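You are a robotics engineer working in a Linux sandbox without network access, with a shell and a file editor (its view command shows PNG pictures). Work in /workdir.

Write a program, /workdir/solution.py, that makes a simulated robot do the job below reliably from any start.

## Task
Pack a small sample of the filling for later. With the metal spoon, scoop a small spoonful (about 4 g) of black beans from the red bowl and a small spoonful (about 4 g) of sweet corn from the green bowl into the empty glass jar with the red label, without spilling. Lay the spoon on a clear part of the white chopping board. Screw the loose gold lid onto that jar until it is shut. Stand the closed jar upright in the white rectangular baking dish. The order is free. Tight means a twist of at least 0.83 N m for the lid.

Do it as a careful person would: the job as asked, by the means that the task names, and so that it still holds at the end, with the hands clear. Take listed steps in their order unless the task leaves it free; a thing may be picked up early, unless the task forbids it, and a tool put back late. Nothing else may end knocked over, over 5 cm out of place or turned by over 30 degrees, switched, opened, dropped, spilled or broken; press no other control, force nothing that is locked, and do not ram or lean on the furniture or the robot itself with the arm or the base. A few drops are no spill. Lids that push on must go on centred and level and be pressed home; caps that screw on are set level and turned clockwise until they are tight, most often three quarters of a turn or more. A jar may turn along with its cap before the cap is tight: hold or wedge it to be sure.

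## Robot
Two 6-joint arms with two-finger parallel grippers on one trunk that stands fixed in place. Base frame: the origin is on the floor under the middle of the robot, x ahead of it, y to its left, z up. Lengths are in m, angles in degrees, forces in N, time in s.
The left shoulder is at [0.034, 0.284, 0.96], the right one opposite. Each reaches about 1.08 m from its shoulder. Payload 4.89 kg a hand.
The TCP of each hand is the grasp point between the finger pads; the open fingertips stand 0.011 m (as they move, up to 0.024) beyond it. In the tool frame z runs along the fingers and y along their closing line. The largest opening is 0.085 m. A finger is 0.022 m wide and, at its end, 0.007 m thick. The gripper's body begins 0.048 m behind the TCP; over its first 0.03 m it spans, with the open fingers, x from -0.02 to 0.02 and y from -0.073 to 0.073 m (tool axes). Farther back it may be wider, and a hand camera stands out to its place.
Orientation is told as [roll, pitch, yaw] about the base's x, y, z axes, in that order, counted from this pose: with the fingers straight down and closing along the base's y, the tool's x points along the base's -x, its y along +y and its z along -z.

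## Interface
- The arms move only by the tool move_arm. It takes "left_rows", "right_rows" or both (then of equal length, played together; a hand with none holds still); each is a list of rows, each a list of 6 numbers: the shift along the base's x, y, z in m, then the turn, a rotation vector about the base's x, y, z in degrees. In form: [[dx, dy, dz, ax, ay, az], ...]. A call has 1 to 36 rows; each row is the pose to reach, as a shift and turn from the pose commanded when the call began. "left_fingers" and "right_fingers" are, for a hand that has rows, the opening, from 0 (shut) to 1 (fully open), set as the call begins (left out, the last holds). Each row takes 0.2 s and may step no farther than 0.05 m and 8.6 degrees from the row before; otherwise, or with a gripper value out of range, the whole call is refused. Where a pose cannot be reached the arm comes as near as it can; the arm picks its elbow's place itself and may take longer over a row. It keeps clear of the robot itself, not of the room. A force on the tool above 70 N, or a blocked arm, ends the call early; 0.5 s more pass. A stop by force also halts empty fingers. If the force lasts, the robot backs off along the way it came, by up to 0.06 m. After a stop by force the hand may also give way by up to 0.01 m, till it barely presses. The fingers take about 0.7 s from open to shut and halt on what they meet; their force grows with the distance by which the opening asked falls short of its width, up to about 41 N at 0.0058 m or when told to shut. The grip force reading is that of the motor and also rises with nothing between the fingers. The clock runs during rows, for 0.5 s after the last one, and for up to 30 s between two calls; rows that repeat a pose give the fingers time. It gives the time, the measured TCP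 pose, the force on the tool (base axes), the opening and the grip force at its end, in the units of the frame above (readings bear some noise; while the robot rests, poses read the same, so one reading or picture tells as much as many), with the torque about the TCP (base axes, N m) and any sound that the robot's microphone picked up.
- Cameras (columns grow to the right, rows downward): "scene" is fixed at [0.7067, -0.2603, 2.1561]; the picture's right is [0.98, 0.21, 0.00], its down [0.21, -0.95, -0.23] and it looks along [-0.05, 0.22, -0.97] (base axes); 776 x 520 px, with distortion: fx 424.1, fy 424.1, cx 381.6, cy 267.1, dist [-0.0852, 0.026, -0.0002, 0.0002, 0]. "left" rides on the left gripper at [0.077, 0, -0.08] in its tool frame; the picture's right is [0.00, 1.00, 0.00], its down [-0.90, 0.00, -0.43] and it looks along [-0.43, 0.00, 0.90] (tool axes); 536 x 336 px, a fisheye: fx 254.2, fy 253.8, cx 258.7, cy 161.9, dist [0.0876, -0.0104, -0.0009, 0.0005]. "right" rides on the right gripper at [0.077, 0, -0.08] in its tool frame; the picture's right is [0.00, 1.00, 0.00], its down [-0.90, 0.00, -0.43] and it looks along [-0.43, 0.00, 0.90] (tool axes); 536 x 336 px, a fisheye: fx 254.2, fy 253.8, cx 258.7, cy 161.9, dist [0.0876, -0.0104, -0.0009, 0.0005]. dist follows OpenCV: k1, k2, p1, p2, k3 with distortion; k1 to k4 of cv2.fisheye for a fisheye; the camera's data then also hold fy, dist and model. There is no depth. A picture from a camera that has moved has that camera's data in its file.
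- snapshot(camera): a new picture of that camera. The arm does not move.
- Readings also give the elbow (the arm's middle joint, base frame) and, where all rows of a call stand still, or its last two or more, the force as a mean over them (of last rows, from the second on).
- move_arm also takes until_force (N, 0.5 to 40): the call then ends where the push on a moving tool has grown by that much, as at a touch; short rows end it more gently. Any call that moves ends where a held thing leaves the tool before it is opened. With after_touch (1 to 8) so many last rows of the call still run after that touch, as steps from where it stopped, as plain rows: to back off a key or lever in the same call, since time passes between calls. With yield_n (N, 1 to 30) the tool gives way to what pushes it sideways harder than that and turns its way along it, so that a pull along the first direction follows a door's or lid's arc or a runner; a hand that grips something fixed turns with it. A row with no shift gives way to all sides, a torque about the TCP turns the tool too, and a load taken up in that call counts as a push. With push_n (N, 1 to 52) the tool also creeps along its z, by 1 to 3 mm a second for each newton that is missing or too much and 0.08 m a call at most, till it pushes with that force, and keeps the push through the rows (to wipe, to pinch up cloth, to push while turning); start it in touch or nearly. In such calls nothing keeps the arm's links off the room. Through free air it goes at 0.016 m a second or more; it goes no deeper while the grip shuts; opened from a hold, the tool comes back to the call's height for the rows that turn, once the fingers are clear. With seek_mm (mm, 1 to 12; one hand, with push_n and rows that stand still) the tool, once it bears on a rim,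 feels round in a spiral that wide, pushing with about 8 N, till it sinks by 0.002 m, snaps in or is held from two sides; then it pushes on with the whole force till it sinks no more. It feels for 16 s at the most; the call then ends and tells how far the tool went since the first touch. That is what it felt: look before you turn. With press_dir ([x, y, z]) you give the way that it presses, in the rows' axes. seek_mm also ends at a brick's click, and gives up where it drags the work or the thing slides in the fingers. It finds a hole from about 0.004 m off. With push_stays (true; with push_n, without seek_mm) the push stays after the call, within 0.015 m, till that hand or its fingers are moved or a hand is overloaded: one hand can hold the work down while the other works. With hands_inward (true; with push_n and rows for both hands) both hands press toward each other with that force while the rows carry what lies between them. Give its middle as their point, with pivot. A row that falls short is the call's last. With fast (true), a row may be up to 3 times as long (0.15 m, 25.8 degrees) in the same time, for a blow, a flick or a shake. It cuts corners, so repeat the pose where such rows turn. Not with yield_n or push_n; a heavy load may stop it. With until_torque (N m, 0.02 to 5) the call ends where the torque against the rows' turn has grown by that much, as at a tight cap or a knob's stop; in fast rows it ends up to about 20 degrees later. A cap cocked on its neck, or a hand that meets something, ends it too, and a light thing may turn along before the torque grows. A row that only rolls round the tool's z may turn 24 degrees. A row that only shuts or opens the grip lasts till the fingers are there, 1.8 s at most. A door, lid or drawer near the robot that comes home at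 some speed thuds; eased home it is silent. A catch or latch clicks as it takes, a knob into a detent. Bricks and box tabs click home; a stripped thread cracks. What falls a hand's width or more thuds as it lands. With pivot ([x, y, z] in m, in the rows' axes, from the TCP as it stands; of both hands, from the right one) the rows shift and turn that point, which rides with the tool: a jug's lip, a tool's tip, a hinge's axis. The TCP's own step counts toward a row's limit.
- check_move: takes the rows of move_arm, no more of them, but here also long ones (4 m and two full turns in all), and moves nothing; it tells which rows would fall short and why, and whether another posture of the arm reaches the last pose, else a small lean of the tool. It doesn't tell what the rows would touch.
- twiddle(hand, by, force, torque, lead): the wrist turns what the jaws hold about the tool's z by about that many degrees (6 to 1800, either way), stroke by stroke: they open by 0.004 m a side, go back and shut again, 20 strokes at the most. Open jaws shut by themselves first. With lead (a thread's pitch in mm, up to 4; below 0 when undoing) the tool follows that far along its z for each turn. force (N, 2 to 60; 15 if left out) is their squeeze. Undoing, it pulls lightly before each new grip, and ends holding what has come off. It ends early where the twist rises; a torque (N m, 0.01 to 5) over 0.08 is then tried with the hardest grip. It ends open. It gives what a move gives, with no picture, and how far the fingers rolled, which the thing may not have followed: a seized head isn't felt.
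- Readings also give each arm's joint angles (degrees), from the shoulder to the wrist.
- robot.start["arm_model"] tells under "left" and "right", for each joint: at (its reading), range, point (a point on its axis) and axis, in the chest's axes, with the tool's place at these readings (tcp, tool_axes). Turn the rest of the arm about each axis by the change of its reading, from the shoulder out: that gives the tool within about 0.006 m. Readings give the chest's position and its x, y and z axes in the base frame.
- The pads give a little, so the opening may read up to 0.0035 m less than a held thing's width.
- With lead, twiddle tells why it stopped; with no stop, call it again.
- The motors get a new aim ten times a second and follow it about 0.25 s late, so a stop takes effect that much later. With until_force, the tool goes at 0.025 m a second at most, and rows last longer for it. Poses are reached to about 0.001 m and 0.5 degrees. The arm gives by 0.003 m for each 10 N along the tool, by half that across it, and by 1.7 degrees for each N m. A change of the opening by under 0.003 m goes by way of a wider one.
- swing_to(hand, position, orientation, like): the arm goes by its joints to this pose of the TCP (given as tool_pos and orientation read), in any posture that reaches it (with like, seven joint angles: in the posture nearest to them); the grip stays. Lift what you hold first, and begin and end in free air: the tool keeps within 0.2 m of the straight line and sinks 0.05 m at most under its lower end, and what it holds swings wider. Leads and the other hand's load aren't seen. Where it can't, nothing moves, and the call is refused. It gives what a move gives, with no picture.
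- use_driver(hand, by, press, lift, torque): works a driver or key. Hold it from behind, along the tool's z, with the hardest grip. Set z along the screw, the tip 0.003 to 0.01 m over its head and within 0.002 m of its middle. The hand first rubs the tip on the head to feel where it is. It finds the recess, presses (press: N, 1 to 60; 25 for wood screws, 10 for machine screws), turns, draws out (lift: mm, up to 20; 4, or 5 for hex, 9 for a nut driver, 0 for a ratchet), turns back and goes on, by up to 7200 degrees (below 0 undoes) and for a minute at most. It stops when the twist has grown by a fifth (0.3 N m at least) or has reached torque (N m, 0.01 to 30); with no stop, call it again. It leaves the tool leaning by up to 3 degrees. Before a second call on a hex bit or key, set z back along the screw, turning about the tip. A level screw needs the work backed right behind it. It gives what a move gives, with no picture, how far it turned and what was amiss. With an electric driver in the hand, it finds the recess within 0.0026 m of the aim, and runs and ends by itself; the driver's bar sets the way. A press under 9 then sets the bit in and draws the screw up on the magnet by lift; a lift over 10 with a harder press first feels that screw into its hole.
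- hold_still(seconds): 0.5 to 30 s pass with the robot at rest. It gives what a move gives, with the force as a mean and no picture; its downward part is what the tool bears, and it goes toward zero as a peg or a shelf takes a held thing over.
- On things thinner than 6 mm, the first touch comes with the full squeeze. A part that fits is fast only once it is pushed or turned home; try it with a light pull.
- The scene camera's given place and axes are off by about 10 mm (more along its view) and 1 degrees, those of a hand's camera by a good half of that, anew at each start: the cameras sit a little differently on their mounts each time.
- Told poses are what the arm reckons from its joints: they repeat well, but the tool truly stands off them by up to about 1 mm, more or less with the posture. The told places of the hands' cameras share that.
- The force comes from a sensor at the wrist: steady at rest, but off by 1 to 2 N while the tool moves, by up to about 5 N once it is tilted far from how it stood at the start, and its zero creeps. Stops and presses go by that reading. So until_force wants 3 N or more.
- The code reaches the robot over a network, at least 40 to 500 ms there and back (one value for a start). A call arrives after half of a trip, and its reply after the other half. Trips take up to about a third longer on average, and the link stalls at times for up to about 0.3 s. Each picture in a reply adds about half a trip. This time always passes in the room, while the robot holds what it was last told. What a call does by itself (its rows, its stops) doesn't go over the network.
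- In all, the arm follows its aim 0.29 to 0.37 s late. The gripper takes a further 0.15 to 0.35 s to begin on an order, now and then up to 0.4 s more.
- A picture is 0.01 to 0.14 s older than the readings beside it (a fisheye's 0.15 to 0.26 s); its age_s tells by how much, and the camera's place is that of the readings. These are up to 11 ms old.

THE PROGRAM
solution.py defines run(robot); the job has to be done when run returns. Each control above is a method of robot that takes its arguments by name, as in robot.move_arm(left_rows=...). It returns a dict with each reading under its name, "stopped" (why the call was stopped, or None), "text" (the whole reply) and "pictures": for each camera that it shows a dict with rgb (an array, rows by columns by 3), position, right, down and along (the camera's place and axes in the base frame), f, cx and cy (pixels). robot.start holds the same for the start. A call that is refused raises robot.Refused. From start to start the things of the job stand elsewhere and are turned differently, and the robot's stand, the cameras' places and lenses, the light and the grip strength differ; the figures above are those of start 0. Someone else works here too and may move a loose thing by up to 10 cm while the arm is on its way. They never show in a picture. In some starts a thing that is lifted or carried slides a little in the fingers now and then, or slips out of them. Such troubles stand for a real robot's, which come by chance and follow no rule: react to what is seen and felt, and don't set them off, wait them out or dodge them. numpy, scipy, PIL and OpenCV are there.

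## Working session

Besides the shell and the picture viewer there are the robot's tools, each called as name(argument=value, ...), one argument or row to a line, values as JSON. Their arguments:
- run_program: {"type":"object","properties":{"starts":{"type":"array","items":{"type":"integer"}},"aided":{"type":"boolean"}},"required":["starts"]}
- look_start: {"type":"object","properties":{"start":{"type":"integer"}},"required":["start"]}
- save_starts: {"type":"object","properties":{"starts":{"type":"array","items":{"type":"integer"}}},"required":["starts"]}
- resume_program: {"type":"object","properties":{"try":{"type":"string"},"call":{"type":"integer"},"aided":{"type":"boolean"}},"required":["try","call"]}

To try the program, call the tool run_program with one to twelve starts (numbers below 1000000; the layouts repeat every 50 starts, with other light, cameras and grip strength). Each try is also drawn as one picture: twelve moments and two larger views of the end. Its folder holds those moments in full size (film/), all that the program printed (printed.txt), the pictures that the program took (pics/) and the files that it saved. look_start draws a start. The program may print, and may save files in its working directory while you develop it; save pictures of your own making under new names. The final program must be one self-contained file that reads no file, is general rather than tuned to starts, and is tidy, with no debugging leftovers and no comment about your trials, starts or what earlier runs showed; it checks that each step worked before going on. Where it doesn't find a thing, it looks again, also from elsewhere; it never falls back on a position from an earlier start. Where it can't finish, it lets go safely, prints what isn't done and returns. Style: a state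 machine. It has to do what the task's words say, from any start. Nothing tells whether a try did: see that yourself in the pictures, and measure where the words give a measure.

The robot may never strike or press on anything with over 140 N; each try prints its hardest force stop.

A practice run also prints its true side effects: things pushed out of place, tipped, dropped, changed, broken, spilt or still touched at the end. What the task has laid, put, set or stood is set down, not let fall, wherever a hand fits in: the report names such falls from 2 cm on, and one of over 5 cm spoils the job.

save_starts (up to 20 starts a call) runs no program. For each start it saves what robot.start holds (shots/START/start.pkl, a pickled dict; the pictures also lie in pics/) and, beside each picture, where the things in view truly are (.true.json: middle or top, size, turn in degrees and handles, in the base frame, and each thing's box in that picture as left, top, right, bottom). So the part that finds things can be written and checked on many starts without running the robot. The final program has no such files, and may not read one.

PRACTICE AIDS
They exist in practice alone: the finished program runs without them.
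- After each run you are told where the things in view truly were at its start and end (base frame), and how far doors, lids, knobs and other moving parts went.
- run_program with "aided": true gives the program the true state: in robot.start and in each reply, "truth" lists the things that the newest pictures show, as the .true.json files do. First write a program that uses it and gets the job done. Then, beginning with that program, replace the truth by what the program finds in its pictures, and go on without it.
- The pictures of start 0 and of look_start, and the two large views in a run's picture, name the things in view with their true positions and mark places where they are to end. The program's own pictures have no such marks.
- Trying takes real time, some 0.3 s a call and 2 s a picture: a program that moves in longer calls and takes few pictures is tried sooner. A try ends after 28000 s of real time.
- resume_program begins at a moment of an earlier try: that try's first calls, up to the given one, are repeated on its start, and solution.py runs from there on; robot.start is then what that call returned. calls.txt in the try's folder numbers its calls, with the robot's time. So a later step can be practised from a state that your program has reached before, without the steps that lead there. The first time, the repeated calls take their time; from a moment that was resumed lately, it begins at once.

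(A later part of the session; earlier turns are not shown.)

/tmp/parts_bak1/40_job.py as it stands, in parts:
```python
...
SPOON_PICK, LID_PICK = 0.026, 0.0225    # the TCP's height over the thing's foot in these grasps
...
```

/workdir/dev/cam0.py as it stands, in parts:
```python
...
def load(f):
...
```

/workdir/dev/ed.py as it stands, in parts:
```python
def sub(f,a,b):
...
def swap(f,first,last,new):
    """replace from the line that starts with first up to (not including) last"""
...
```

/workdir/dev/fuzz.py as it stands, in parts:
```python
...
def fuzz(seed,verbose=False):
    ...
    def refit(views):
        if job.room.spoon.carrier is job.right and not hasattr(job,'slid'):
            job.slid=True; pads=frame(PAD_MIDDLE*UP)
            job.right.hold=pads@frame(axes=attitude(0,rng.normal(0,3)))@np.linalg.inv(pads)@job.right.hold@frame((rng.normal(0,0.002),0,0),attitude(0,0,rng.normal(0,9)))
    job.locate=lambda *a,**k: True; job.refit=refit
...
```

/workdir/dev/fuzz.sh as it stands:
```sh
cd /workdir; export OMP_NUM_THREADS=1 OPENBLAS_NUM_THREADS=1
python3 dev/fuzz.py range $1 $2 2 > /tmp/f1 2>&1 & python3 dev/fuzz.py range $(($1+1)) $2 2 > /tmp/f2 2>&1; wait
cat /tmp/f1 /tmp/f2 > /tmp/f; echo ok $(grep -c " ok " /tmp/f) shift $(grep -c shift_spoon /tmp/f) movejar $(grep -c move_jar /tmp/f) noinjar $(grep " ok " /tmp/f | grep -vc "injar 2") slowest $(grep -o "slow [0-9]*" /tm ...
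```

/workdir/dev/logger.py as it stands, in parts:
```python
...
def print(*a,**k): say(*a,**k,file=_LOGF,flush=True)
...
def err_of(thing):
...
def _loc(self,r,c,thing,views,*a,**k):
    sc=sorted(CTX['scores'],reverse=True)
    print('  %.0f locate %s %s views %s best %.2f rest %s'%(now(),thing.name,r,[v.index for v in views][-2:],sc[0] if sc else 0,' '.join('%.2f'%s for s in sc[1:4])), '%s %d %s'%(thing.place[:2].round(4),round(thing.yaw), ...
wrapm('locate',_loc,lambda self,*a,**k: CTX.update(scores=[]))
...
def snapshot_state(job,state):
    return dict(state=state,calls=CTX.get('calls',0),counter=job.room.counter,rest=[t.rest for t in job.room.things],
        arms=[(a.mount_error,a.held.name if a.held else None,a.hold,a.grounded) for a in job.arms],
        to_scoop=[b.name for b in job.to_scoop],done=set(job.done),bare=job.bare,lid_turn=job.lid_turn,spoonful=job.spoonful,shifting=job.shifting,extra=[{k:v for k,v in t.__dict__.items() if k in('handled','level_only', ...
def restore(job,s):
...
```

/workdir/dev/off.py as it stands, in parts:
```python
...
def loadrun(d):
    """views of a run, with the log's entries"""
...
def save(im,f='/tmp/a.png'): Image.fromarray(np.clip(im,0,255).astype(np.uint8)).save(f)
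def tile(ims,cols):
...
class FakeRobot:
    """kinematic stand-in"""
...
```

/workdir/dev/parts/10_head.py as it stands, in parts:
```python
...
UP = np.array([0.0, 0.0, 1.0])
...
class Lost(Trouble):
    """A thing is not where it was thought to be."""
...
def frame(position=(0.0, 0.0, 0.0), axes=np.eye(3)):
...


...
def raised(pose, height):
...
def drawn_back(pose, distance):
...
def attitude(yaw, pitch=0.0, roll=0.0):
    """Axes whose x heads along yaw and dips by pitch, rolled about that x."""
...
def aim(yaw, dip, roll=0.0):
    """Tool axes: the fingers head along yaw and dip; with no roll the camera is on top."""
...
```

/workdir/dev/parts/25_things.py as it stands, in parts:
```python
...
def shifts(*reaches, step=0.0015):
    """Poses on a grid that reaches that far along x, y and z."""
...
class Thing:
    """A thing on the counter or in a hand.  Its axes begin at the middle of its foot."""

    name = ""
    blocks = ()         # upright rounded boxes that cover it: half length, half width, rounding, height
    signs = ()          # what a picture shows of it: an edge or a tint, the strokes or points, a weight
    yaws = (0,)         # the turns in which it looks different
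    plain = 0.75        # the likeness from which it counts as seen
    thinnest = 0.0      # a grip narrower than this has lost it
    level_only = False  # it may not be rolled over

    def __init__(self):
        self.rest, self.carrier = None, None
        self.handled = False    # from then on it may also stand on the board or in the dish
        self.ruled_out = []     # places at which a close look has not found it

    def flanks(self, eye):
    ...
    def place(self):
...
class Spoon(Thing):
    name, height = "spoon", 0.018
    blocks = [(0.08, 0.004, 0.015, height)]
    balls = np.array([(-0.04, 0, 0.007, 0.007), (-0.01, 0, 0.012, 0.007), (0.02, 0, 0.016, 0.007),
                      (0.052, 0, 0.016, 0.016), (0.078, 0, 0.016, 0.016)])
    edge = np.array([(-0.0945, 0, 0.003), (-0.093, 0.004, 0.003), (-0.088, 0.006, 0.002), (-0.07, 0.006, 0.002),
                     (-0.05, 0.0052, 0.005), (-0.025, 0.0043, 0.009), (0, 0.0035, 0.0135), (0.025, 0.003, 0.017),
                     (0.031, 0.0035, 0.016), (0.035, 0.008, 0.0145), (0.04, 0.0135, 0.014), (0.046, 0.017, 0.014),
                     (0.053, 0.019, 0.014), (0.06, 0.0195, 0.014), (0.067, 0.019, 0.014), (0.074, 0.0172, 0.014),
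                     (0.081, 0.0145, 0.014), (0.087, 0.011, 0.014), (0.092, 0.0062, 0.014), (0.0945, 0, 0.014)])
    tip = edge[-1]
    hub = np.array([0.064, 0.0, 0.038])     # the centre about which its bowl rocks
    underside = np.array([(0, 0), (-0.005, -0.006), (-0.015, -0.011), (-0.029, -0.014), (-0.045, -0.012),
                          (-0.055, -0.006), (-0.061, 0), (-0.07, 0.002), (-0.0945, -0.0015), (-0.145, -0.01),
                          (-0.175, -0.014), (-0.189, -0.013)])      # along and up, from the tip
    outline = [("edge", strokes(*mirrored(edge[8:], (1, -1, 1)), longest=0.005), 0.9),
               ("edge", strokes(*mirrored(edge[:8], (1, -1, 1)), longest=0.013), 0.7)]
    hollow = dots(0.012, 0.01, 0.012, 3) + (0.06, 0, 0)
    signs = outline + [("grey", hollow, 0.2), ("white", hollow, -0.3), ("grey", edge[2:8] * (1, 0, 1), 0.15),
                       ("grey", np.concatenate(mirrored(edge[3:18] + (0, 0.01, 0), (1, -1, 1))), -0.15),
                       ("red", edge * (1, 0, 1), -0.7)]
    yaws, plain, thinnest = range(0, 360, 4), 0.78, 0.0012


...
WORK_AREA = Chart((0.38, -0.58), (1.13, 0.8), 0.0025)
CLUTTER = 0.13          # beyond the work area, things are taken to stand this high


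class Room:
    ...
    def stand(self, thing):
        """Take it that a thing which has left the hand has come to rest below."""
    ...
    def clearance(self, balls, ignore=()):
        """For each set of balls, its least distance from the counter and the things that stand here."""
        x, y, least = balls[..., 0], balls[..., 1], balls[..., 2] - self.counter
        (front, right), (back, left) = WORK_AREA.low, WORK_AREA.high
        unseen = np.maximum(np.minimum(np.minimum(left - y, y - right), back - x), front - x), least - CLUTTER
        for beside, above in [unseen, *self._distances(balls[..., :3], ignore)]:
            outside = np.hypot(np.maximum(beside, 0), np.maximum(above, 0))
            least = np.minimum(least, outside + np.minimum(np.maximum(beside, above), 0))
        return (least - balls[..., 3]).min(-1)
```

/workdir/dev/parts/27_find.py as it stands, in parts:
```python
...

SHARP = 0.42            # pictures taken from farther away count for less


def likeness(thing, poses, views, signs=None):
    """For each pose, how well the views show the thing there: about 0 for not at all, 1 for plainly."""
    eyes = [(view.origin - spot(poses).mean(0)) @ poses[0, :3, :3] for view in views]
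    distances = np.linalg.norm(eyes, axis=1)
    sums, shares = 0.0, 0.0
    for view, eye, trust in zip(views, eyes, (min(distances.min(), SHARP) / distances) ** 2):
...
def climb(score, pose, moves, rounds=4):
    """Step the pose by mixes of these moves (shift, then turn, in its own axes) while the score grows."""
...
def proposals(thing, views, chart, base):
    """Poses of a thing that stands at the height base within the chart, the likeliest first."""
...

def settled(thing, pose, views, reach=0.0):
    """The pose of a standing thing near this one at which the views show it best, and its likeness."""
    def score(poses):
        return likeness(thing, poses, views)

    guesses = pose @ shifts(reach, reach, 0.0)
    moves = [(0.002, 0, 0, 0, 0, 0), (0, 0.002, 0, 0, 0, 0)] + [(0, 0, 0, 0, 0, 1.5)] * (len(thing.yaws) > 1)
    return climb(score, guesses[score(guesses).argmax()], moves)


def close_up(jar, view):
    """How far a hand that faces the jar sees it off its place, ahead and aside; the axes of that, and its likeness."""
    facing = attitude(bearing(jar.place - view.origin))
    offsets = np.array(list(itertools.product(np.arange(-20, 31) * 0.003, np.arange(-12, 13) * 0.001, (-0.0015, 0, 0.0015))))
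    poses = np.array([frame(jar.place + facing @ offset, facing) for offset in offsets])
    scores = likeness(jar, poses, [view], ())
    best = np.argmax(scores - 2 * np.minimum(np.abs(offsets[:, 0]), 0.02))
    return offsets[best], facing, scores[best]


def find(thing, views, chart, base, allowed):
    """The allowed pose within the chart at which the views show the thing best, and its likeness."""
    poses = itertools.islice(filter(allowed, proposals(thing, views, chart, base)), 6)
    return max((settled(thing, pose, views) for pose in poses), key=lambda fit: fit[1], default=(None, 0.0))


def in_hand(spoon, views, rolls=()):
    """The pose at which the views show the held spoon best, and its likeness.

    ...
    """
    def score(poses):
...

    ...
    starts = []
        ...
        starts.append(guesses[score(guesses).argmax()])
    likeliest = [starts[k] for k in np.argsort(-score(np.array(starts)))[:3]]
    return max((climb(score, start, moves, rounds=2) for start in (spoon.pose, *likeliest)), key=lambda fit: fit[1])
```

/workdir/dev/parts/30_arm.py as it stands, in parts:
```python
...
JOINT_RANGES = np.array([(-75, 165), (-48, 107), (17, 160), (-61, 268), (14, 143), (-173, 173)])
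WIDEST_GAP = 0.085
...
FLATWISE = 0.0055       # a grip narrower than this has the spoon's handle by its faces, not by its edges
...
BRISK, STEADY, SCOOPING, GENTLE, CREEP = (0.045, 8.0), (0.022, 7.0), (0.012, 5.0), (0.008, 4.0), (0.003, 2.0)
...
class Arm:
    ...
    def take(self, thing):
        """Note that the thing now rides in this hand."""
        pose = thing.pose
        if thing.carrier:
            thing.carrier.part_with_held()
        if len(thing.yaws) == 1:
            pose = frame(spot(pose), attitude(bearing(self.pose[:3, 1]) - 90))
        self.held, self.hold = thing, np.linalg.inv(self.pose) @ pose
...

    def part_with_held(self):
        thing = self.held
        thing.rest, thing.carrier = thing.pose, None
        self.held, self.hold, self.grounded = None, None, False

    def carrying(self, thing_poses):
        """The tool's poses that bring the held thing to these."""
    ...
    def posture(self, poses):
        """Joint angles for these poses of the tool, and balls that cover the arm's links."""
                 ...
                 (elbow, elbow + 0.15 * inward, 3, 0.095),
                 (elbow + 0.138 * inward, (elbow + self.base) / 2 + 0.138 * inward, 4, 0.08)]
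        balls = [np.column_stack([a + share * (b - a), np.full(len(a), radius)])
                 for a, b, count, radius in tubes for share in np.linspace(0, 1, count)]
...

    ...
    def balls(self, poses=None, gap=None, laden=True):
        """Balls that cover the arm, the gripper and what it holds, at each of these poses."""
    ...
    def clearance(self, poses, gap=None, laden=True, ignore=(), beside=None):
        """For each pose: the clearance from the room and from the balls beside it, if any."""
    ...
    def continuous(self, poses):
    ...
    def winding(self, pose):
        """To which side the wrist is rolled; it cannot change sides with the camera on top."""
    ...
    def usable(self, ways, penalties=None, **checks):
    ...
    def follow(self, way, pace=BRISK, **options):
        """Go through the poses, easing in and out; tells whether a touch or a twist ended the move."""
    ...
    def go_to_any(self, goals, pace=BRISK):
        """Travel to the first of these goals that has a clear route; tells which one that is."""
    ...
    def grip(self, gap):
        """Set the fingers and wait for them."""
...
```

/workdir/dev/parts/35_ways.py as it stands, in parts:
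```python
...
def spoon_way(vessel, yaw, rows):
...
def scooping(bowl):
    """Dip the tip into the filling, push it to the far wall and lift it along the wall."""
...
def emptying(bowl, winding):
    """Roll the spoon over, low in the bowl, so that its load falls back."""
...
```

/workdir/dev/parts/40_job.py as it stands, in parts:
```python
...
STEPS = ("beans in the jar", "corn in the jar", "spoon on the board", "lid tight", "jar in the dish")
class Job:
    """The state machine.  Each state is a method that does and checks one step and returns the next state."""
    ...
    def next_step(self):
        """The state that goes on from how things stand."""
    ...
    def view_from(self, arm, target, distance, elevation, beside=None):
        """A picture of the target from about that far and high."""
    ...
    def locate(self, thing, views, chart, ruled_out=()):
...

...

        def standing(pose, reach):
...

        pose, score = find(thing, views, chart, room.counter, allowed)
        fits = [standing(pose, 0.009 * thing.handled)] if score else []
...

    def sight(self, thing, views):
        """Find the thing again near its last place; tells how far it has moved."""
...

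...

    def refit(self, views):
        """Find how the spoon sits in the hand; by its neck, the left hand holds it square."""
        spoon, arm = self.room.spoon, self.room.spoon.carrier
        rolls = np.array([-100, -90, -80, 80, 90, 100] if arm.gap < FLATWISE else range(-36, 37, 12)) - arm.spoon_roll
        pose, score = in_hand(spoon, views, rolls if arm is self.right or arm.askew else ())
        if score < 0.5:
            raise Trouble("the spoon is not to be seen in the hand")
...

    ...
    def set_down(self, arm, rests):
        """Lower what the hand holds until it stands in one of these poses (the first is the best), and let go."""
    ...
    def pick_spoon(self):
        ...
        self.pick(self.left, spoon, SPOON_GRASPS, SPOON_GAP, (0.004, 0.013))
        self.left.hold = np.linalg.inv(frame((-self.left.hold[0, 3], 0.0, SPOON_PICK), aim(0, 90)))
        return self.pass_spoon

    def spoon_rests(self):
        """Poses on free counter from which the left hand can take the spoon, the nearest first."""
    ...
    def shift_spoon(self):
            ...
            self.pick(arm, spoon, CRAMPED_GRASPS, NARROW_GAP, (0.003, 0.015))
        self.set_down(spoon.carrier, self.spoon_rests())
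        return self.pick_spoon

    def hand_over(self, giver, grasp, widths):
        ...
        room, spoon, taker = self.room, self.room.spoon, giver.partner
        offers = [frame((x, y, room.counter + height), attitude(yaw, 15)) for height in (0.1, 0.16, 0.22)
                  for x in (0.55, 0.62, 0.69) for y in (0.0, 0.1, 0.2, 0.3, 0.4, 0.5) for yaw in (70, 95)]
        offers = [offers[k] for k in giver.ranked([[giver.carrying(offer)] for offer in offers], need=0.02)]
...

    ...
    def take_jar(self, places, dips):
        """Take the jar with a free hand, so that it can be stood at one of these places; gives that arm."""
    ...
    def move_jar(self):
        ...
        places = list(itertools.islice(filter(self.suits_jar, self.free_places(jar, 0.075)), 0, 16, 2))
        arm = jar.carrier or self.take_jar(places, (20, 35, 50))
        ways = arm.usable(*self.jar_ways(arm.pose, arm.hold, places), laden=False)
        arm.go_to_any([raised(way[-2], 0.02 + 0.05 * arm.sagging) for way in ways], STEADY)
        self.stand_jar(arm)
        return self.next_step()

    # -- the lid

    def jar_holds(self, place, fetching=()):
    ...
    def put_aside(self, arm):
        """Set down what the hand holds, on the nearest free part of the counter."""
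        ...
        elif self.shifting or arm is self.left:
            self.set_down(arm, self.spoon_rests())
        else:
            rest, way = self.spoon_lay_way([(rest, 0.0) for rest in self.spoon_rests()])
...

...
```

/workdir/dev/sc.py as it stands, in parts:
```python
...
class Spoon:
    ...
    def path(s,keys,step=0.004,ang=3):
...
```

View /tmp/a.png

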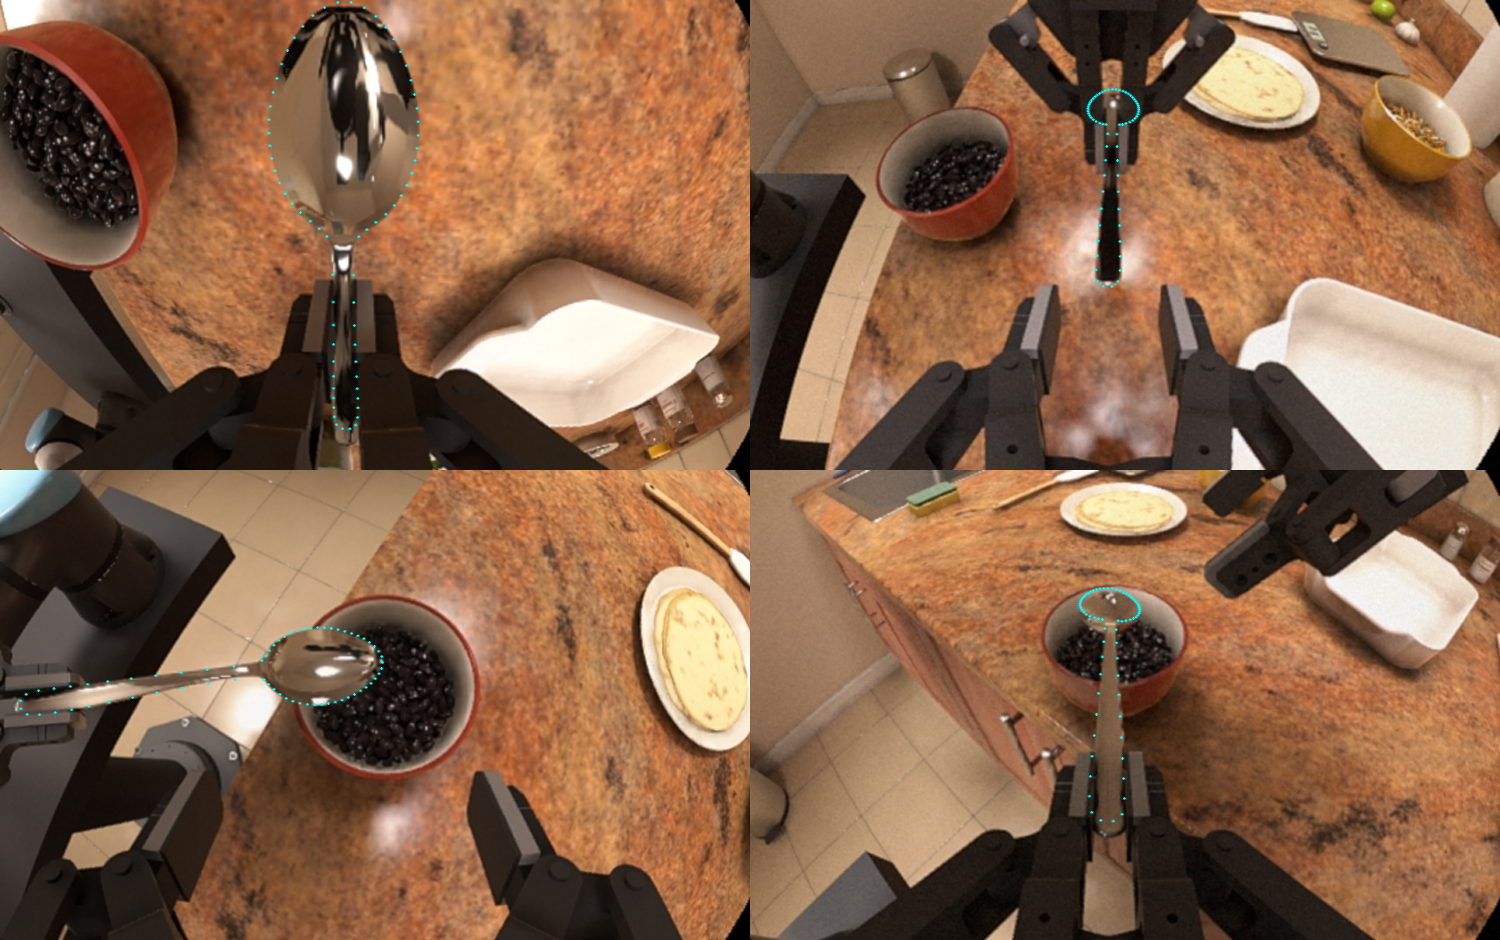

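```bash
cd /workdir && sed -n 10,22p runs/025_start69/log.txt | cut -c1-200; ls -la /tmp/data.pkl; cat dev/ed.py; cat dev/x_cheap.py; cat dev/build.py; cat dev/dry_stubs.py
```

```text
== pick_spoon t=36 call=18
  54 locate spoon True views [10] best 1.29 rest 1.29 1.29 0.55 [0.6986 0.3498] 108 
pick_spoon: the spoon is not squarely between the fingers
== recover t=61 call=23
  66 locate spoon True views [11] best 1.12 rest 1.12 0.75 0.71 [0.6177 0.3359] 108 
== pick_spoon t=66 call=27
  70 locate spoon True views [12] best 0.90 rest 0.90 0.90 0.49 [0.6184 0.3356] 109 
== pass_spoon t=78 call=33
  86 refit spoon 0.85 views [13, 14] shift [-0.4  2.3 -5.8] turn [13.6  4.2  0.4] 
== scoop t=96 call=41
  106 refit spoon 0.84 views [15, 16] shift [1.1 1.9 0.6] turn [-3.  -0.5  1.5] 
  106 locate bean bowl True views [15, 16] best 1.15 rest 1.15 1.15 0.26 [0.5812 0.1285] 0 
load bean bowl black depth 0.0050 -> 0.14 g (67)
-rw-r--r-- 1 agent agent 968381 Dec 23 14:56 /tmp/data.pkl
def sub(f,a,b):
    p='/workdir/dev/parts/'+f; s=open(p).read(); assert s.count(a)==1,(f,a,s.count(a)); open(p,'w').write(s.replace(a,b))
def swap(f,first,last,new):
    """replace from the line that starts with first up to (not including) last"""
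    p='/workdir/dev/parts/'+f; s=open(p).read(); assert s.count(first)==1,(first,s.count(first)); i=s.index(first); j=s.index(last,i+1); open(p,'w').write(s[:i]+new+s[j:])
_survey=Job.survey
def survey(self):
    _survey(self); self.done|=set(STEPS[:2]); self.to_scoop=[]
    return self.next_step()
Job.survey=survey
"""build.py [final] [extra=file] [resume=dir:state[:n]] [stop=state]"""
import sys,glob,pickle
opt=dict(a.split('=',1) if '=' in a else (a,1) for a in sys.argv[1:])
src=''.join(open(f).read().rstrip()+'\n\n\n' for f in sorted(glob.glob('/workdir/dev/parts/*.py'))).rstrip()+'\n'
if 'final' not in opt:
    if 'extra' in opt: src+='\n\n'+open(opt['extra']).read()
    src+=open('/workdir/dev/logger.py').read()
    if 'stop' in opt: src+='STOP_AT=%r\n'%opt['stop']
    if 'resume' in opt:
        d,state,*n=opt['resume'].split(':'); log=pickle.load(open(glob.glob('/workdir/'+d+'/**/log.pkl',recursive=True)[0],'rb'))
        s=[e for e in log['events'] if e['state']==state][int(n[0]) if n else 0]; s['arm_model']=log.get('arm_model')
        src+='RESUME=%r\n'%pickle.dumps(s); print('resume',d,'call',s['calls'])
open('/workdir/solution.py','w').write(src); compile(src,'solution.py','exec')
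class _V:
    def sample(s,points):
        rgb=np.full(points.shape,200.0); rgb[(np.abs(points[...,0]-0.965)<0.05)&(np.abs(points[...,1]+0.27)<0.095)]=0; rgb[points[...,1]>-0.105]=0
        return rgb,np.ones(points.shape[:2],bool)
Arm.look=lambda self:_V()
Dry.twiddle=lambda s,**a: dict({**s.r,'fingers rolled':109},text='the twist at the wrist rose to the torque asked for',stopped='the twist at the wrist rose to the torque asked for')
_mv=Dry.move_arm
Dry.move_arm=lambda s,**a: dict(_mv(s,**a),text='')
_print=print
def print(*a,**k):
    if isinstance(a[0],int): _print(*a,**k)
```

```bash
cd /workdir && cat > /tmp/e1.py <<'E'
exec(open('/workdir/dev/ed.py').read())
sub('25_things.py','''    yaws = (0,)         # the turns in which it looks different
''','''    yaws = (0,)         # the turns in which it looks different
    lies = (frame(),)   # the ways in which it can lie, as poses in the level axes of its place
''')
sub('25_things.py','''        self.rest, self.carrier = None, None
        self.handled''','''        self.rest, self.lie, self.carrier = None, frame(), None
        self.handled''')
sub('25_things.py','''    yaws, plain, thinnest = range(0, 360, 4), 0.78, 0.0012
''','''    lies = [frame(neck * UP, attitude(0, pitch, roll)) @ frame(-0.0135 * UP)
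            for neck, pitch, roll in ((0.0135, 0, 0), (0.0135, 0, 16), (0.0135, 0, -16), (0.005, 0, 180))]
    yaws, plain, thinnest = range(0, 360, 4), 0.78, 0.0012
''')
sub('25_things.py','''CLUTTER = 0.13          # beyond the work area, things are taken to stand this high
''','''CLUTTER = 0.13          # beyond the work area, things are taken to stand this high
TRUNK = 0.22            # how far ahead the robot's own stand reaches
''')
sub('25_things.py','''        (front, right), (back, left) = WORK_AREA.low, WORK_AREA.high
        unseen = np.maximum(np.minimum(np.minimum(left - y, y - right), back - x), front - x), least - CLUTTER
''','''        right, (back, left) = WORK_AREA.low[1], WORK_AREA.high
        unseen = np.maximum(np.minimum(np.minimum(left - y, y - right), back - x), TRUNK - x), least - CLUTTER
''')
E
grep -n "unseen" dev/parts/25_things.py
```

```text
213:        unseen = np.maximum(np.minimum(np.minimum(left - y, y - right), back - x), front - x), least - CLUTTER
214:        for beside, above in [unseen, *self._distances(balls[..., :3], ignore)]:
```

```bash
cd /workdir && cat > /tmp/t75.py <<'E'
import sys; sys.path.insert(0,'/workdir/dev')
exec(open('/workdir/dev/off.py').read())
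log=pickle.load(open('/workdir/runs/026_start58/log.pkl','rb'))
def job_at(log,n,k=8):
    e=log['events'][n]; job=Job(FakeRobot(k)); job.room.counter=e['counter']; by={t.name:t for t in job.room.things}
    for t,r in zip(job.room.things,e['rest']): t.rest=r
    for a,(er,h,hold,g) in zip(job.arms,e['arms']):
        a.hold=hold
        if h: a.held=by[h]; by[h].carrier=a
    job.bare=e['bare']; return job
for n in (3,4):
  job=job_at(log,n); arm=job.right; bowl=job.room.beans; job.link.readings['right_finger_gap']=0.012
  print(np.linalg.inv(arm.hold).round(3)[:3])
  for w,yaw in((-1,20),(-1,30),(1,70)):
    rows=np.r_[scooping(bowl),emptying(bowl,w)][::2]
    way=arm.carrying(spoon_way(bowl,yaw,rows)); B=arm.balls(way)
    c=job.room.clearance(B[:,:,None],(bowl,)); i,j=np.unravel_index(c.argmin(),c.shape)
    print(w,yaw,'min %.3f'%c.min(),'row',i,len(rows),rows[i],'ball',j,B[i,j],[t.name for t in job.room.things if t is not bowl and job.room.clearance(B[i,j][None],[o for o in job.room.things if o is not t])<c.min()+1e-4])
E
python3 /tmp/t75.py
```

```text
[[ 0.31   0.001  0.951 -0.089]
 [-0.004 -1.     0.003 -0.001]
 [ 0.951 -0.005 -0.31   0.007]]
-1 20 min 0.028 row 14 48 [ 0.0251  0.034  28.5     0.    ] ball 42 [0.4861 0.438  0.9532 0.016 ] ['board', 'dish', 'corn bowl', 'jar', 'lid', 'spoon']
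-1 30 min 0.028 row 14 48 [ 0.0251  0.034  28.5     0.    ] ball 42 [0.4853 0.4398 0.9532 0.016 ] ['board', 'dish', 'corn bowl', 'jar', 'lid', 'spoon']
1 70 min -0.005 row 27 48 [0.0049 0.1296 9.375  0.    ] ball 7 [ 0.4152 -0.0739  1.0862  0.048 ] ['jar']
[[ 0.182 -0.006  0.983 -0.087]
 [ 0.101 -0.995 -0.025 -0.002]
 [ 0.978  0.104 -0.181 -0.002]]
-1 20 min -0.009 row 21 48 [0.0495 0.076  5.     0.    ] ball 3 [0.1168 0.2627 0.9459 0.045 ] ['board', 'dish', 'corn bowl', 'jar', 'lid', 'spoon']
-1 30 min -0.013 row 21 48 [0.0495 0.076  5.     0.    ] ball 3 [0.1435 0.2153 0.9415 0.045 ] ['board', 'dish', 'corn bowl', 'jar', 'lid', 'spoon']
1 70 min -0.016 row 27 48 [0.0049 0.1296 9.375  0.    ] ball 7 [ 0.415  -0.0762  1.0413  0.048 ] ['jar']
```

```bash
cd /workdir && cat > /tmp/e1.py <<'E'
exec(open('/workdir/dev/ed.py').read())
sub('25_things.py','''    yaws = (0,)         # the turns in which it looks different
''','''    yaws = (0,)         # the turns in which it looks different
    lies = (frame(),)   # the ways in which it can lie, as poses in the level axes of its place
''')
sub('25_things.py','''        self.rest, self.carrier = None, None
        self.handled''','''        self.rest, self.lie, self.carrier = None, frame(), None
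        self.handled''')
sub('25_things.py','''    yaws, plain, thinnest = range(0, 360, 4), 0.78, 0.0012
''','''    lies = [frame(neck * UP, attitude(0, pitch, roll)) @ frame(-0.0135 * UP)
            for neck, pitch, roll in ((0.0135, 0, 0), (0.0135, 0, 16), (0.0135, 0, -16), (0.005, 0, 180))]
    yaws, plain, thinnest = range(0, 360, 4), 0.78, 0.0012
''')
sub('25_things.py','''CLUTTER = 0.13          # beyond the work area, things are taken to stand this high
''','''CLUTTER = 0.13          # beyond the work area, things are taken to stand this high
AISLE = 0.3             # the counter comes no nearer than this
''')
sub('25_things.py','''        x, y, least = balls[..., 0], balls[..., 1], balls[..., 2] - self.counter
        (front, right), (back, left) = WORK_AREA.low, WORK_AREA.high
        unseen = np.maximum(np.minimum(np.minimum(left - y, y - right), back - x), front - x), least - CLUTTER
''','''        x, y, height = balls[..., 0], balls[..., 1], balls[..., 2] - self.counter
        (front, right), (back, left) = WORK_AREA.low, WORK_AREA.high
        unseen = np.maximum(np.minimum(np.minimum(left - y, y - right), back - x), front - x), height - CLUTTER
        least = np.maximum(height, AISLE - x)
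''')
sub('30_arm.py','''                 (elbow + 0.138 * inward, (elbow + self.base) / 2 + 0.138 * inward, 4, 0.08)]
''','''                 (elbow + 0.138 * inward, self.base + 0.138 * inward, 6, 0.08),
                 (self.base + 0.06 * inward, self.base + 0 * inward, 2, 0.075)]
''')
swap('30_arm.py','''        pose = thing.pose
        if thing.carrier:
            thing.carrier.part_with_held()''','''        if len(thing.yaws) == 1:''','''        if thing.carrier:
            thing.carrier.part_with_held()
        pose = thing.rest @ thing.lie
''')
sub('30_arm.py','''        thing.rest, thing.carrier = thing.pose, None
''','''        thing.rest, thing.lie, thing.carrier = thing.pose, frame(), None
''')
swap('27_find.py','def settled(','def close_up(','''def settled(thing, pose, views, reach=0.0):
    """How the views show a thing best that stands near this pose: the likeness, its level pose and its lie."""
    guesses = pose @ shifts(reach, reach, 0.0)
    moves = [(0.002, 0, 0, 0, 0, 0), (0, 0.002, 0, 0, 0, 0)] + [(0, 0, 0, 0, 0, 1.5)] * (len(thing.yaws) > 1)

    def fit(lie):
        def score(poses):
            return likeness(thing, poses @ lie, views) - 0.02 * (lie is not thing.lies[0])

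        rest, best = climb(score, guesses[score(guesses).argmax()], moves)
        return Fit(best, rest, lie)

    return likeliest(map(fit, thing.lies))


''')
sub('27_find.py','''count for less

''','''count for less
Fit = collections.namedtuple("Fit", "likeness rest lie")


def likeliest(fits):
    return max(fits, key=lambda fit: fit.likeness, default=Fit(0.0, None, None))

''')
swap('27_find.py','def find(','def in_hand(','''def find(thing, views, chart, base, allowed):
    """The fit at the allowed place within the chart at which the views show the thing best."""
    poses = itertools.islice(filter(allowed, proposals(thing, views, chart, base)), 6)
    return likeliest(settled(thing, pose, views) for pose in poses)


''')
sub('27_find.py','''    likeliest = [starts[k] for k in np.argsort(-score(np.array(starts)))[:3]]
    return max((climb(score, start, moves, rounds=2) for start in (spoon.pose, *likeliest)), key=lambda fit: fit[1])''','''    starts = [starts[k] for k in np.argsort(-score(np.array(starts)))[:3]]
    return max((climb(score, start, moves, rounds=2) for start in (spoon.pose, *starts)), key=lambda fit: fit[1])''')
swap('40_job.py','''        pose, score = find(thing, views''','''    def sight(''','''        found = find(thing, views, chart, room.counter, allowed)
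        fits = [standing(found.rest, 0.009 * thing.handled)] if found.likeness else []
        stayed = [standing(thing.rest, 0.0)] if thing.rest is not None and not ruled_out else []
        best = likeliest(fits + stayed)
        seen = best.likeness >= thing.plain or likeliest(stayed).likeness >= max(0.9 * thing.plain, best.likeness - 0.02)
        if seen:
            thing.rest, thing.lie = best.rest, best.lie
        return seen

''')
swap('40_job.py','''    def refit(''','''        if score < 0.5''','''    def refit(self, views):
        """Find how the spoon sits in the hand; it can roll only in the right one, which has it by its flat end."""
        spoon, arm = self.room.spoon, self.room.spoon.carrier
        rolls = np.array([-100, -90, -80, 80, 90, 100] if arm.gap < FLATWISE else range(-36, 37, 12)) - arm.spoon_roll
        pose, score = in_hand(spoon, views, rolls if arm is self.right else ())
''')
sub('40_job.py','''        self.left.hold = np.linalg.inv(frame((-self.left.hold[0, 3], 0.0, SPOON_PICK), aim(0, 90)))
''','''        self.left.hold = np.linalg.inv(frame((-self.left.hold[0, 3], 0.0, SPOON_PICK), aim(0, 90))) @ spoon.lie
''')
sub('40_job.py','''        self.set_down(spoon.carrier, self.spoon_rests())
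''','''        self.set_down(spoon.carrier, [rest @ spoon.lie for rest in self.spoon_rests()])
''')
sub('40_job.py','''            self.set_down(arm, self.spoon_rests())
''','''            self.set_down(arm, [rest @ thing.lie for rest in self.spoon_rests()])
''')
sub('40_job.py','''        offers = [frame((x, y, room.counter + height), attitude(yaw, 15)) for height in (0.1, 0.16, 0.22)
''','''        offers = [frame((x, y, room.counter + height), attitude(yaw, 15)) @ spoon.lie for height in (0.1, 0.16, 0.22)
''')
sub('40_job.py','''        arm = jar.carrier or self.take_jar(places, (20, 35, 50))
''','''        arm = jar.carrier or self.take_jar(places, (20, 35, 50))
        if arm is None and self.right.held and not self.right.held.loaded:
            self.put_aside(self.right)
            arm = self.take_jar(places, (20, 35, 50))
''') if 0 else None
sub('40_job.py','''        arm = jar.carrier or self.take_jar(places, (20, 35, 50))
''','''        try:
            arm = jar.carrier or self.take_jar(places, (20, 35, 50))
        except OutOfReach:
            if not self.right.held or self.right.held.level_only:
                raise
            self.put_aside(self.right)
            arm = self.take_jar(places, (20, 35, 50))
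''')
E
python3 /tmp/e1.py && grep -n "settled\|find(" dev/*.py dev/parts/*.py | grep -v "^dev/parts/27" | cut -c1-140 | head -20; sed -i 's/attitude(0,rng.normal(0,3))/attitude(0,rng.normal(0,5))/' dev/fuzz.py; timeout 560 sh dev/fuzz.sh 0 70
```

```text
dev/parts/40_job.py:101:            return settled(thing, frame(at_height(spot(pose), room.ground(thing, spot(pose))), attitude(yaw)), views
dev/parts/40_job.py:103:        found = find(thing, views, chart, room.counter, allowed)
ok 68 shift 0 movejar 13 noinjar 0 slowest slow 11
29 FAIL move_jar: no hand can carry the jar | moved None | injar 0 slow 1 | spoon 0.60 0.39 beans 0.72 0.40 corn 0.71 -0.19 jar 0.53 0.19 lid 0.60 -0.25 dish 0.94 0.26
9 FAIL move_jar: no hand can carry the jar | moved None | injar 0 slow 1 | spoon 0.61 0.48 beans 0.66 0.02 corn 0.66 -0.14 jar 0.49 -0.14 lid 0.55 -0.35 dish 0.86 0.17
```

```bash
cd /workdir && cat > /tmp/t76.py <<'E'
import sys; S=sys.argv[1:]; sys.argv=sys.argv[:1]
exec(open('/workdir/dev/fuzz.py').read())
import builtins; pr=builtins.print
for s in map(int,S):
    _pa=Job.put_aside; info={}
    def pa(self,arm):
        info['hold']=arm.hold.copy(); pr('put aside; roll',arm.spoon_roll,'dip',np.degrees(np.arcsin(np.linalg.inv(arm.hold)[2,2])))
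        bowl=self.to_scoop[0]
        for w in (1,-1):
          for yaw in range(-90,181,10):
            way=arm.carrying(spoon_way(bowl,yaw,np.r_[scooping(bowl),emptying(bowl,w)][::2]))
            if arm.winding(way[0])!=w: continue
            q=arm.posture(way)[0]; sl=np.minimum(q-JOINT_RANGES[:,0],JOINT_RANGES[:,1]-q).min(0)
            if sl.min()>-12: pr(w,yaw,'clear %.3f'%arm.clearance(way,ignore=(bowl,)).min(),sl.round(),arm.continuous(way))
        _pa(self,arm)
    Job.put_aside=pa
    _tj=Job.take_jar
    def tj(self,places,dips): pr('places',np.round(places,2)[:,:2].tolist() if len(places) else []); return _tj(self,places,dips)
    Job.take_jar=tj
    job=fuzz(s,True); Job.put_aside=_pa; Job.take_jar=_tj
E
python3 /tmp/t76.py 29 9 2>&1 | grep -v "^    \|^  File\|^$" | cut -c1-200
```

```text
Traceback (most recent call last):
fuzz.OutOfReach: no hand can carry the jar
During handling of the above exception, another exception occurred:
Traceback (most recent call last):
fuzz.OutOfReach: no hand can carry the jar
places []
put aside; roll 1.084470991564986e-14 dip -18.00000000000001
1 50 clear -0.055 [115.  48.  -0.  75.  39.  -3.] True
1 60 clear -0.012 [110.  47.  -3.  77.  50.   3.] True
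-1 40 clear -0.031 [116.  45.  -5.  76.  47.  -5.] True
places []
29 FAIL move_jar: no hand can carry the jar | moved None | injar 0 slow 1 | spoon 0.60 0.39 beans 0.72 0.40 corn 0.71 -0.19 jar 0.53 0.19 lid 0.60 -0.25 dish 0.94 0.26
Traceback (most recent call last):
fuzz.OutOfReach: no hand can carry the jar
During handling of the above exception, another exception occurred:
Traceback (most recent call last):
fuzz.OutOfReach: no hand can carry the jar
places []
put aside; roll -13.175229739492009 dip -8.580861168371907
1 50 clear -0.048 [72. 44. 23. 37. 25. -5.] True
1 60 clear -0.031 [67. 47. 28. 49. 13.  6.] True
1 70 clear -0.008 [64. 51. 35. 74.  4. 26.] True
1 80 clear -0.008 [ 64.  57.  44. 120.  -0.  52.] True
1 90 clear -0.008 [ 65.  63.  60. 143.   2.  64.] True
1 100 clear -0.008 [ 67.  69.  54. 121.   8.  76.] True
1 110 clear -0.003 [ 69.  62.  38. 104.  14.  86.] True
1 120 clear 0.006 [72. 48.  7. 84. 21. 96.] True
-1 -10 clear -0.006 [110.  60.  50.  56.  -4.  28.] True
-1 0 clear -0.007 [112.  55.  41.  44.   8.  19.] True
-1 10 clear -0.016 [108.  51.  32.  36.  24.  13.] True
-1 20 clear -0.017 [102.  47.  25.  31.  44.   8.] True
-1 30 clear -0.041 [93. 44. 21. 28. 58. -0.] True
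-1 40 clear -0.058 [82. 43. 20. 30. 43. -7.] False
places []
9 FAIL move_jar: no hand can carry the jar | moved None | injar 0 slow 1 | spoon 0.61 0.48 beans 0.66 0.02 corn 0.66 -0.14 jar 0.49 -0.14 lid 0.55 -0.35 dish 0.86 0.17
```

```bash
cd /workdir && cat > dev/x_flip.py <<'E'
_survey=Job.survey
def survey(self):
    _survey(self); self.done|=set(STEPS[:2]); self.to_scoop=[]
    return self.next_step()
Job.survey=survey
_lay=Job.lay_spoon
def lay_spoon(self):
    if hasattr(self,'flipped'): return _lay(self)
    self.flipped=True; arm=self.right; self.left.rest()
    rests=self.spoon_rests()
    ways=[[arm.carrying(raised(r,h)@frame(axes=attitude(t,p,180)))] for h in (0.06,0.08,0.1) for r in rests[:20] for t in (0,) for p in (12,)]
    arm.go_to_any([w[0] for w in arm.usable(ways,[0.0002*k for k in range(len(ways))],need=0.005)])
    arm.part_with_held(); arm.grip(0.05); time.sleep(1); arm.follow([raised(drawn_back(arm.pose,0.03),0.08)],STEADY); arm.grip(WIDEST_GAP)
    self.room.stand(self.room.spoon)
    for a,e in ((self.left,45),(self.right,40),(self.right,88)):
        self.view_from(a,self.room.spoon.place,0.22,e)
    raise Lost(self.room.spoon,'was dropped for a test')
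Job.lay_spoon=lay_spoon
E
python3 - <<'E'
s=open('/workdir/dev/logger.py').read()
s=s.replace("""'%s %d %s'%(thing.place[:2].round(4),round(thing.yaw),err_of(thing)) if r else '')""","""'%s %d %s lie %s'%(thing.place[:2].round(4),round(thing.yaw),err_of(thing),[k for k,l in enumerate(thing.lies) if l is thing.lie]) if r else '')""")
s=s.replace("if k in('handled','level_only'","if k in('lie','handled','level_only'")
open('/workdir/dev/logger.py','w').write(s)
E
python3 dev/build.py extra=dev/x_flip.py
```

```text
(no output)
```

run_program(
  starts=[50],
  aided=true,
)

```text
start 50: the program ran to its end; ended at 271 s after 106 calls; force stops 0; side effects: none; picture: runs/027_start50/film.png
truly, at the start (base frame, m): spoon middle [0.528, 0.421, 0.919], turned 85.0 degrees; bean bowl middle [0.582, 0.153, 0.947], turned -169.0 degrees; sauce jar middle [0.566, 0.024, 0.989], turned 94.0 degrees; corn bowl middle [0.667, -0.171, 0.946], turned 27.0 degrees; chopping board top [0.96, -0.27, 0.919], turned -88.0 degrees; dish top [0.941, 0.169, 0.916], turned 78.0 degrees; lid middle [0.6, -0.3, 0.917], turned -90.0 degrees
truly, at the end (base frame, m): spoon middle [0.879, -0.226, 0.928], turned 77.0 degrees; bean bowl middle [0.582, 0.153, 0.947], turned -169.0 degrees; sauce jar middle [0.92, 0.173, 0.995], turned 115.0 degrees; corn bowl middle [0.667, -0.171, 0.946], turned 27.0 degrees; chopping board top [0.96, -0.27, 0.919], turned -88.0 degrees; lid middle [0.92, 0.173, 1.07], turned 111.0 degrees; baking dish middle [0.941, 0.169, 0.94], turned 78.0 degrees; jalapeno piece middle [0.987, -0.19, 0.923], turned -90.0 degrees; jalapeno piece middle [0.95, -0.228, 0.928], turned -99.0 degrees; jalapeno piece middle [0.958, -0.221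, 0.922], turned -89.0 degrees; jalapeno piece middle [0.945, -0.231, 0.922], turned -94.0 degrees; jalapeno piece middle [0.987, -0.209, 0.924], turned -90.0 degrees; jalapeno piece middle [0.949, -0.241, 0.926], turned -68.0 degrees; jalapeno piece middle [0.933, -0.254, 0.922], turned -88.0 degrees; jalapeno piece middle [0.945, -0.249, 0.922], turned -90.0 degrees; jalapeno piece middle [0.944, -0.258, 0.925], turned -76.0 degrees
truly, parts that move: top drawer unit drawer slides from 0 (shut) to 475 (open) mm: 0 at the start, 0 to 0 on the way, 0 at the end; second drawer unit drawer slides from 0 (shut) to 475 (open) mm: 0 at the start, 0 to 0 on the way, 0 at the end; dial turns from 0 (shut) to 355 (open) degrees: 0 at the start, 0 to 0 on the way, 0 at the end
['beans in the jar', 'corn in the jar', 'jar in the dish', 'lid tight', 'spoon on the board']
```

```bash
cd /workdir && sed -n 10,50p runs/027_start50/log.txt | cut -c1-200; cat > /tmp/t77.py <<'E'
import sys; sys.path.insert(0,'/workdir/dev')
exec(open('/workdir/dev/off.py').read())
vs,log=loadrun(sys.argv[1])
ims=[]
for k in map(int,sys.argv[2:]):
    v=vs[k]; print(k,v.tag,v.hand,[t for t in v.log.get('truth') or [] if t['name']=='spoon'])
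    ims.append(cv2.resize(v.rgb[0:300,100:420],(500,470),interpolation=cv2.INTER_CUBIC))
save(tile(ims,3))
E
python3 /tmp/t77.py runs/027_start50 13 14 15 16 17 18 | cut -c1-300
```

```text
== pick_spoon t=36 call=18
  60 locate spoon True views [10] best 1.20 rest 1.20 1.20 1.11 [0.5288 0.4206] 85 err [ 0.8 -0.4] lie [0]
== pass_spoon t=68 call=24
  77 held spoon off [ 0.3 -0.2  0.5] tilt 16 gap 0.0076
  77 refit roll 0 1.02 views [11, 12] shift [ 1.  -0.7 -3.5] turn [ 0.  -0.7  0.5] err [ 0.6 -0.5 -4. ]
== lay_spoon t=85 call=32
lay_spoon: the right hand finds no place that it can get to
== recover t=88 call=33
== lay_spoon t=88 call=33
  95 locate board True views [13] best 1.19 rest 1.19 1.19 0.79 [ 0.9598 -0.2513] 92 err [-0.2 18.7] lie [0]
  110 held spoon off [-0.3  0.5  3.4] tilt 23 gap 0.0124
  110 locate board True views [14] best 1.15 rest 1.15 1.15 0.83 [ 0.9594 -0.2523] 92 err [-0.6 17.7] lie [0]
  110 refit roll 2 1.08 views [14, 15] shift [-1.  -0.7  1. ] turn [ 1.4 -0.1  0.6] err [ 1.1 -1.8 -2. ]
  124 locate spoon True views [16, 17] best 0.99 rest 0.99 0.92 0.92 [ 0.8791 -0.2268] 77 err [ 0.1 -0.8] lie [2]
== hold_jar t=124 call=48
  132 own view 18 0.68 off [-3.   1.  -1.5] true off [-0.8  1.9]
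  134 own view 19 0.66 off [ 0.   0.  -1.5] true off [0.4 0.9]
== pick_lid t=140 call=54
  144 locate lid True views [20] best 1.16 rest 1.16 1.16 0.15 [ 0.6008 -0.301 ] 0 err [ 0.8 -1. ] lie [0]
== set_lid t=152 call=60
  161 stop [move_arm] stopped in row 6 (right hand): the force on the tool changed by as muc L [0.5614 0.0236 1.0001] [-0.1  3.3  1.7] R [0.5657 0.0228 1.09  ] [ 0.  -0.1  0.7]
  push: lid at 0.0078 [-0.8, 0.6, 1.3] [-0.04, -0.03, 0.02] [1.  1.1]
  164 stop [move_arm] stopped in row 1 (right hand): it sank and bears again, or is held fro L [0.5609 0.0233 1.0002] [-0.9  1.9  1.6] R [0.5661 0.0238 1.0828] [-0.8  0.6  1.3]
  push: lid at 0.0083 [-1.2, -0.2, 4.3] [-0.24, -0.04, 0.07] [1.1 0.7]
  push: lid at 0.0088 [-1.6, -1.8, 5.7] [-0.27, 0.1, 0.07] [1.  0.5]
  push: lid at 0.0092 [-1.4, -0.2, 4.4] [-0.32, 0.49, 0.05] [ 0.6 -0.4]
  push: lid at 0.0100 [-3.1, -0.8, 5.9] [-0.11, 0.69, 0.06] [-0.8  0.4]
== tighten t=173 call=68
  rolled 77.0 3 gaps 0.0732 0.074
  196 stop [twiddle] the twist at the wrist rose to the torque asked for L [0.5608 0.0233 1.0001] [-0.6  3.   1.3] R [0.5651 0.0227 1.0819] [-0.2 -0.1 -0.4]
== grip_jar t=206 call=77
  212 locate dish True views [21] best 1.11 rest 1.11 1.11 0.52 [0.9403 0.168 ] 79 err [-0.7 -1. ] lie [0]
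  220 own view 22 0.89 off [ 3.   1.  -1.5] true off [1.2 1.4]
  223 own view 23 0.85 off [ 0.   0.  -1.5] true off [0.  0.4]
== carry_jar t=229 call=87
  249 locate dish True views [24] best 0.98 rest 0.98 0.97 0.54 [0.941  0.1663] 78 err [ 0.  -2.7] lie [0]
  258 stop [move_arm] stopped in row 16 (left hand): the force on the tool changed by as muc L [0.9142 0.1754 1.0126] [0.2 1.7 1.5] R [ 0.8374 -0.0102  1.138 ] [-0.2 -0.8  0.3]
  266 locate jar True views [25] best 1.22 rest 1.22 1.12 0.62 [0.9199 0.1726] 0 err [-0.1 -0.4] lie [0]
end t=270
13 lay_spoon left [{'name': 'spoon', 'centre': [0.69, 0.203, 1.018], 'size': [0.189, 0.039, 0.018], 'yaw': 95.0, 'tilt': 16, 'foot_top_z': [0.984, 1.053], 'handles': [[0.693, 0.177, 1.025]]}]
14 lay_spoon left [{'name': 'spoon', 'centre': [0.882, -0.229, 1.008], 'size': [0.189, 0.039, 0.018], 'yaw': 77.0, 'tilt': 23, 'foot_top_z': [0.962, 1.054], 'handles': [[0.877, -0.253, 1.018]]}]
15 lay_spoon right [{'name': 'spoon', 'centre': [0.882, -0.229, 1.008], 'size': [0.189, 0.039, 0.018], 'yaw': 77.0, 'tilt': 23, 'foot_top_z': [0.962, 1.054], 'handles': [[0.877, -0.253, 1.018]]}]
16 lay_spoon left [{'name': 'spoon', 'centre': [0.879, -0.226, 0.928], 'size': [0.189, 0.039, 0.018], 'yaw': 77.0, 'tilt': 14, 'foot_top_z': [0.914, 0.942], 'handles': [[0.873, -0.252, 0.928]]}]
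17 lay_spoon right [{'name': 'spoon', 'centre': [0.879, -0.226, 0.928], 'size': [0.189, 0.039, 0.018], 'yaw': 77.0, 'tilt': 14, 'foot_top_z': [0.914, 0.942], 'handles': [[0.873, -0.252, 0.928]]}]
18 hold_jar left [{'name': 'spoon', 'centre': [0.879, -0.226, 0.928], 'size': [0.189, 0.039, 0.018], 'yaw': 77.0, 'tilt': 14, 'foot_top_z': [0.914, 0.942], 'handles': [[0.873, -0.252, 0.928]]}]
```

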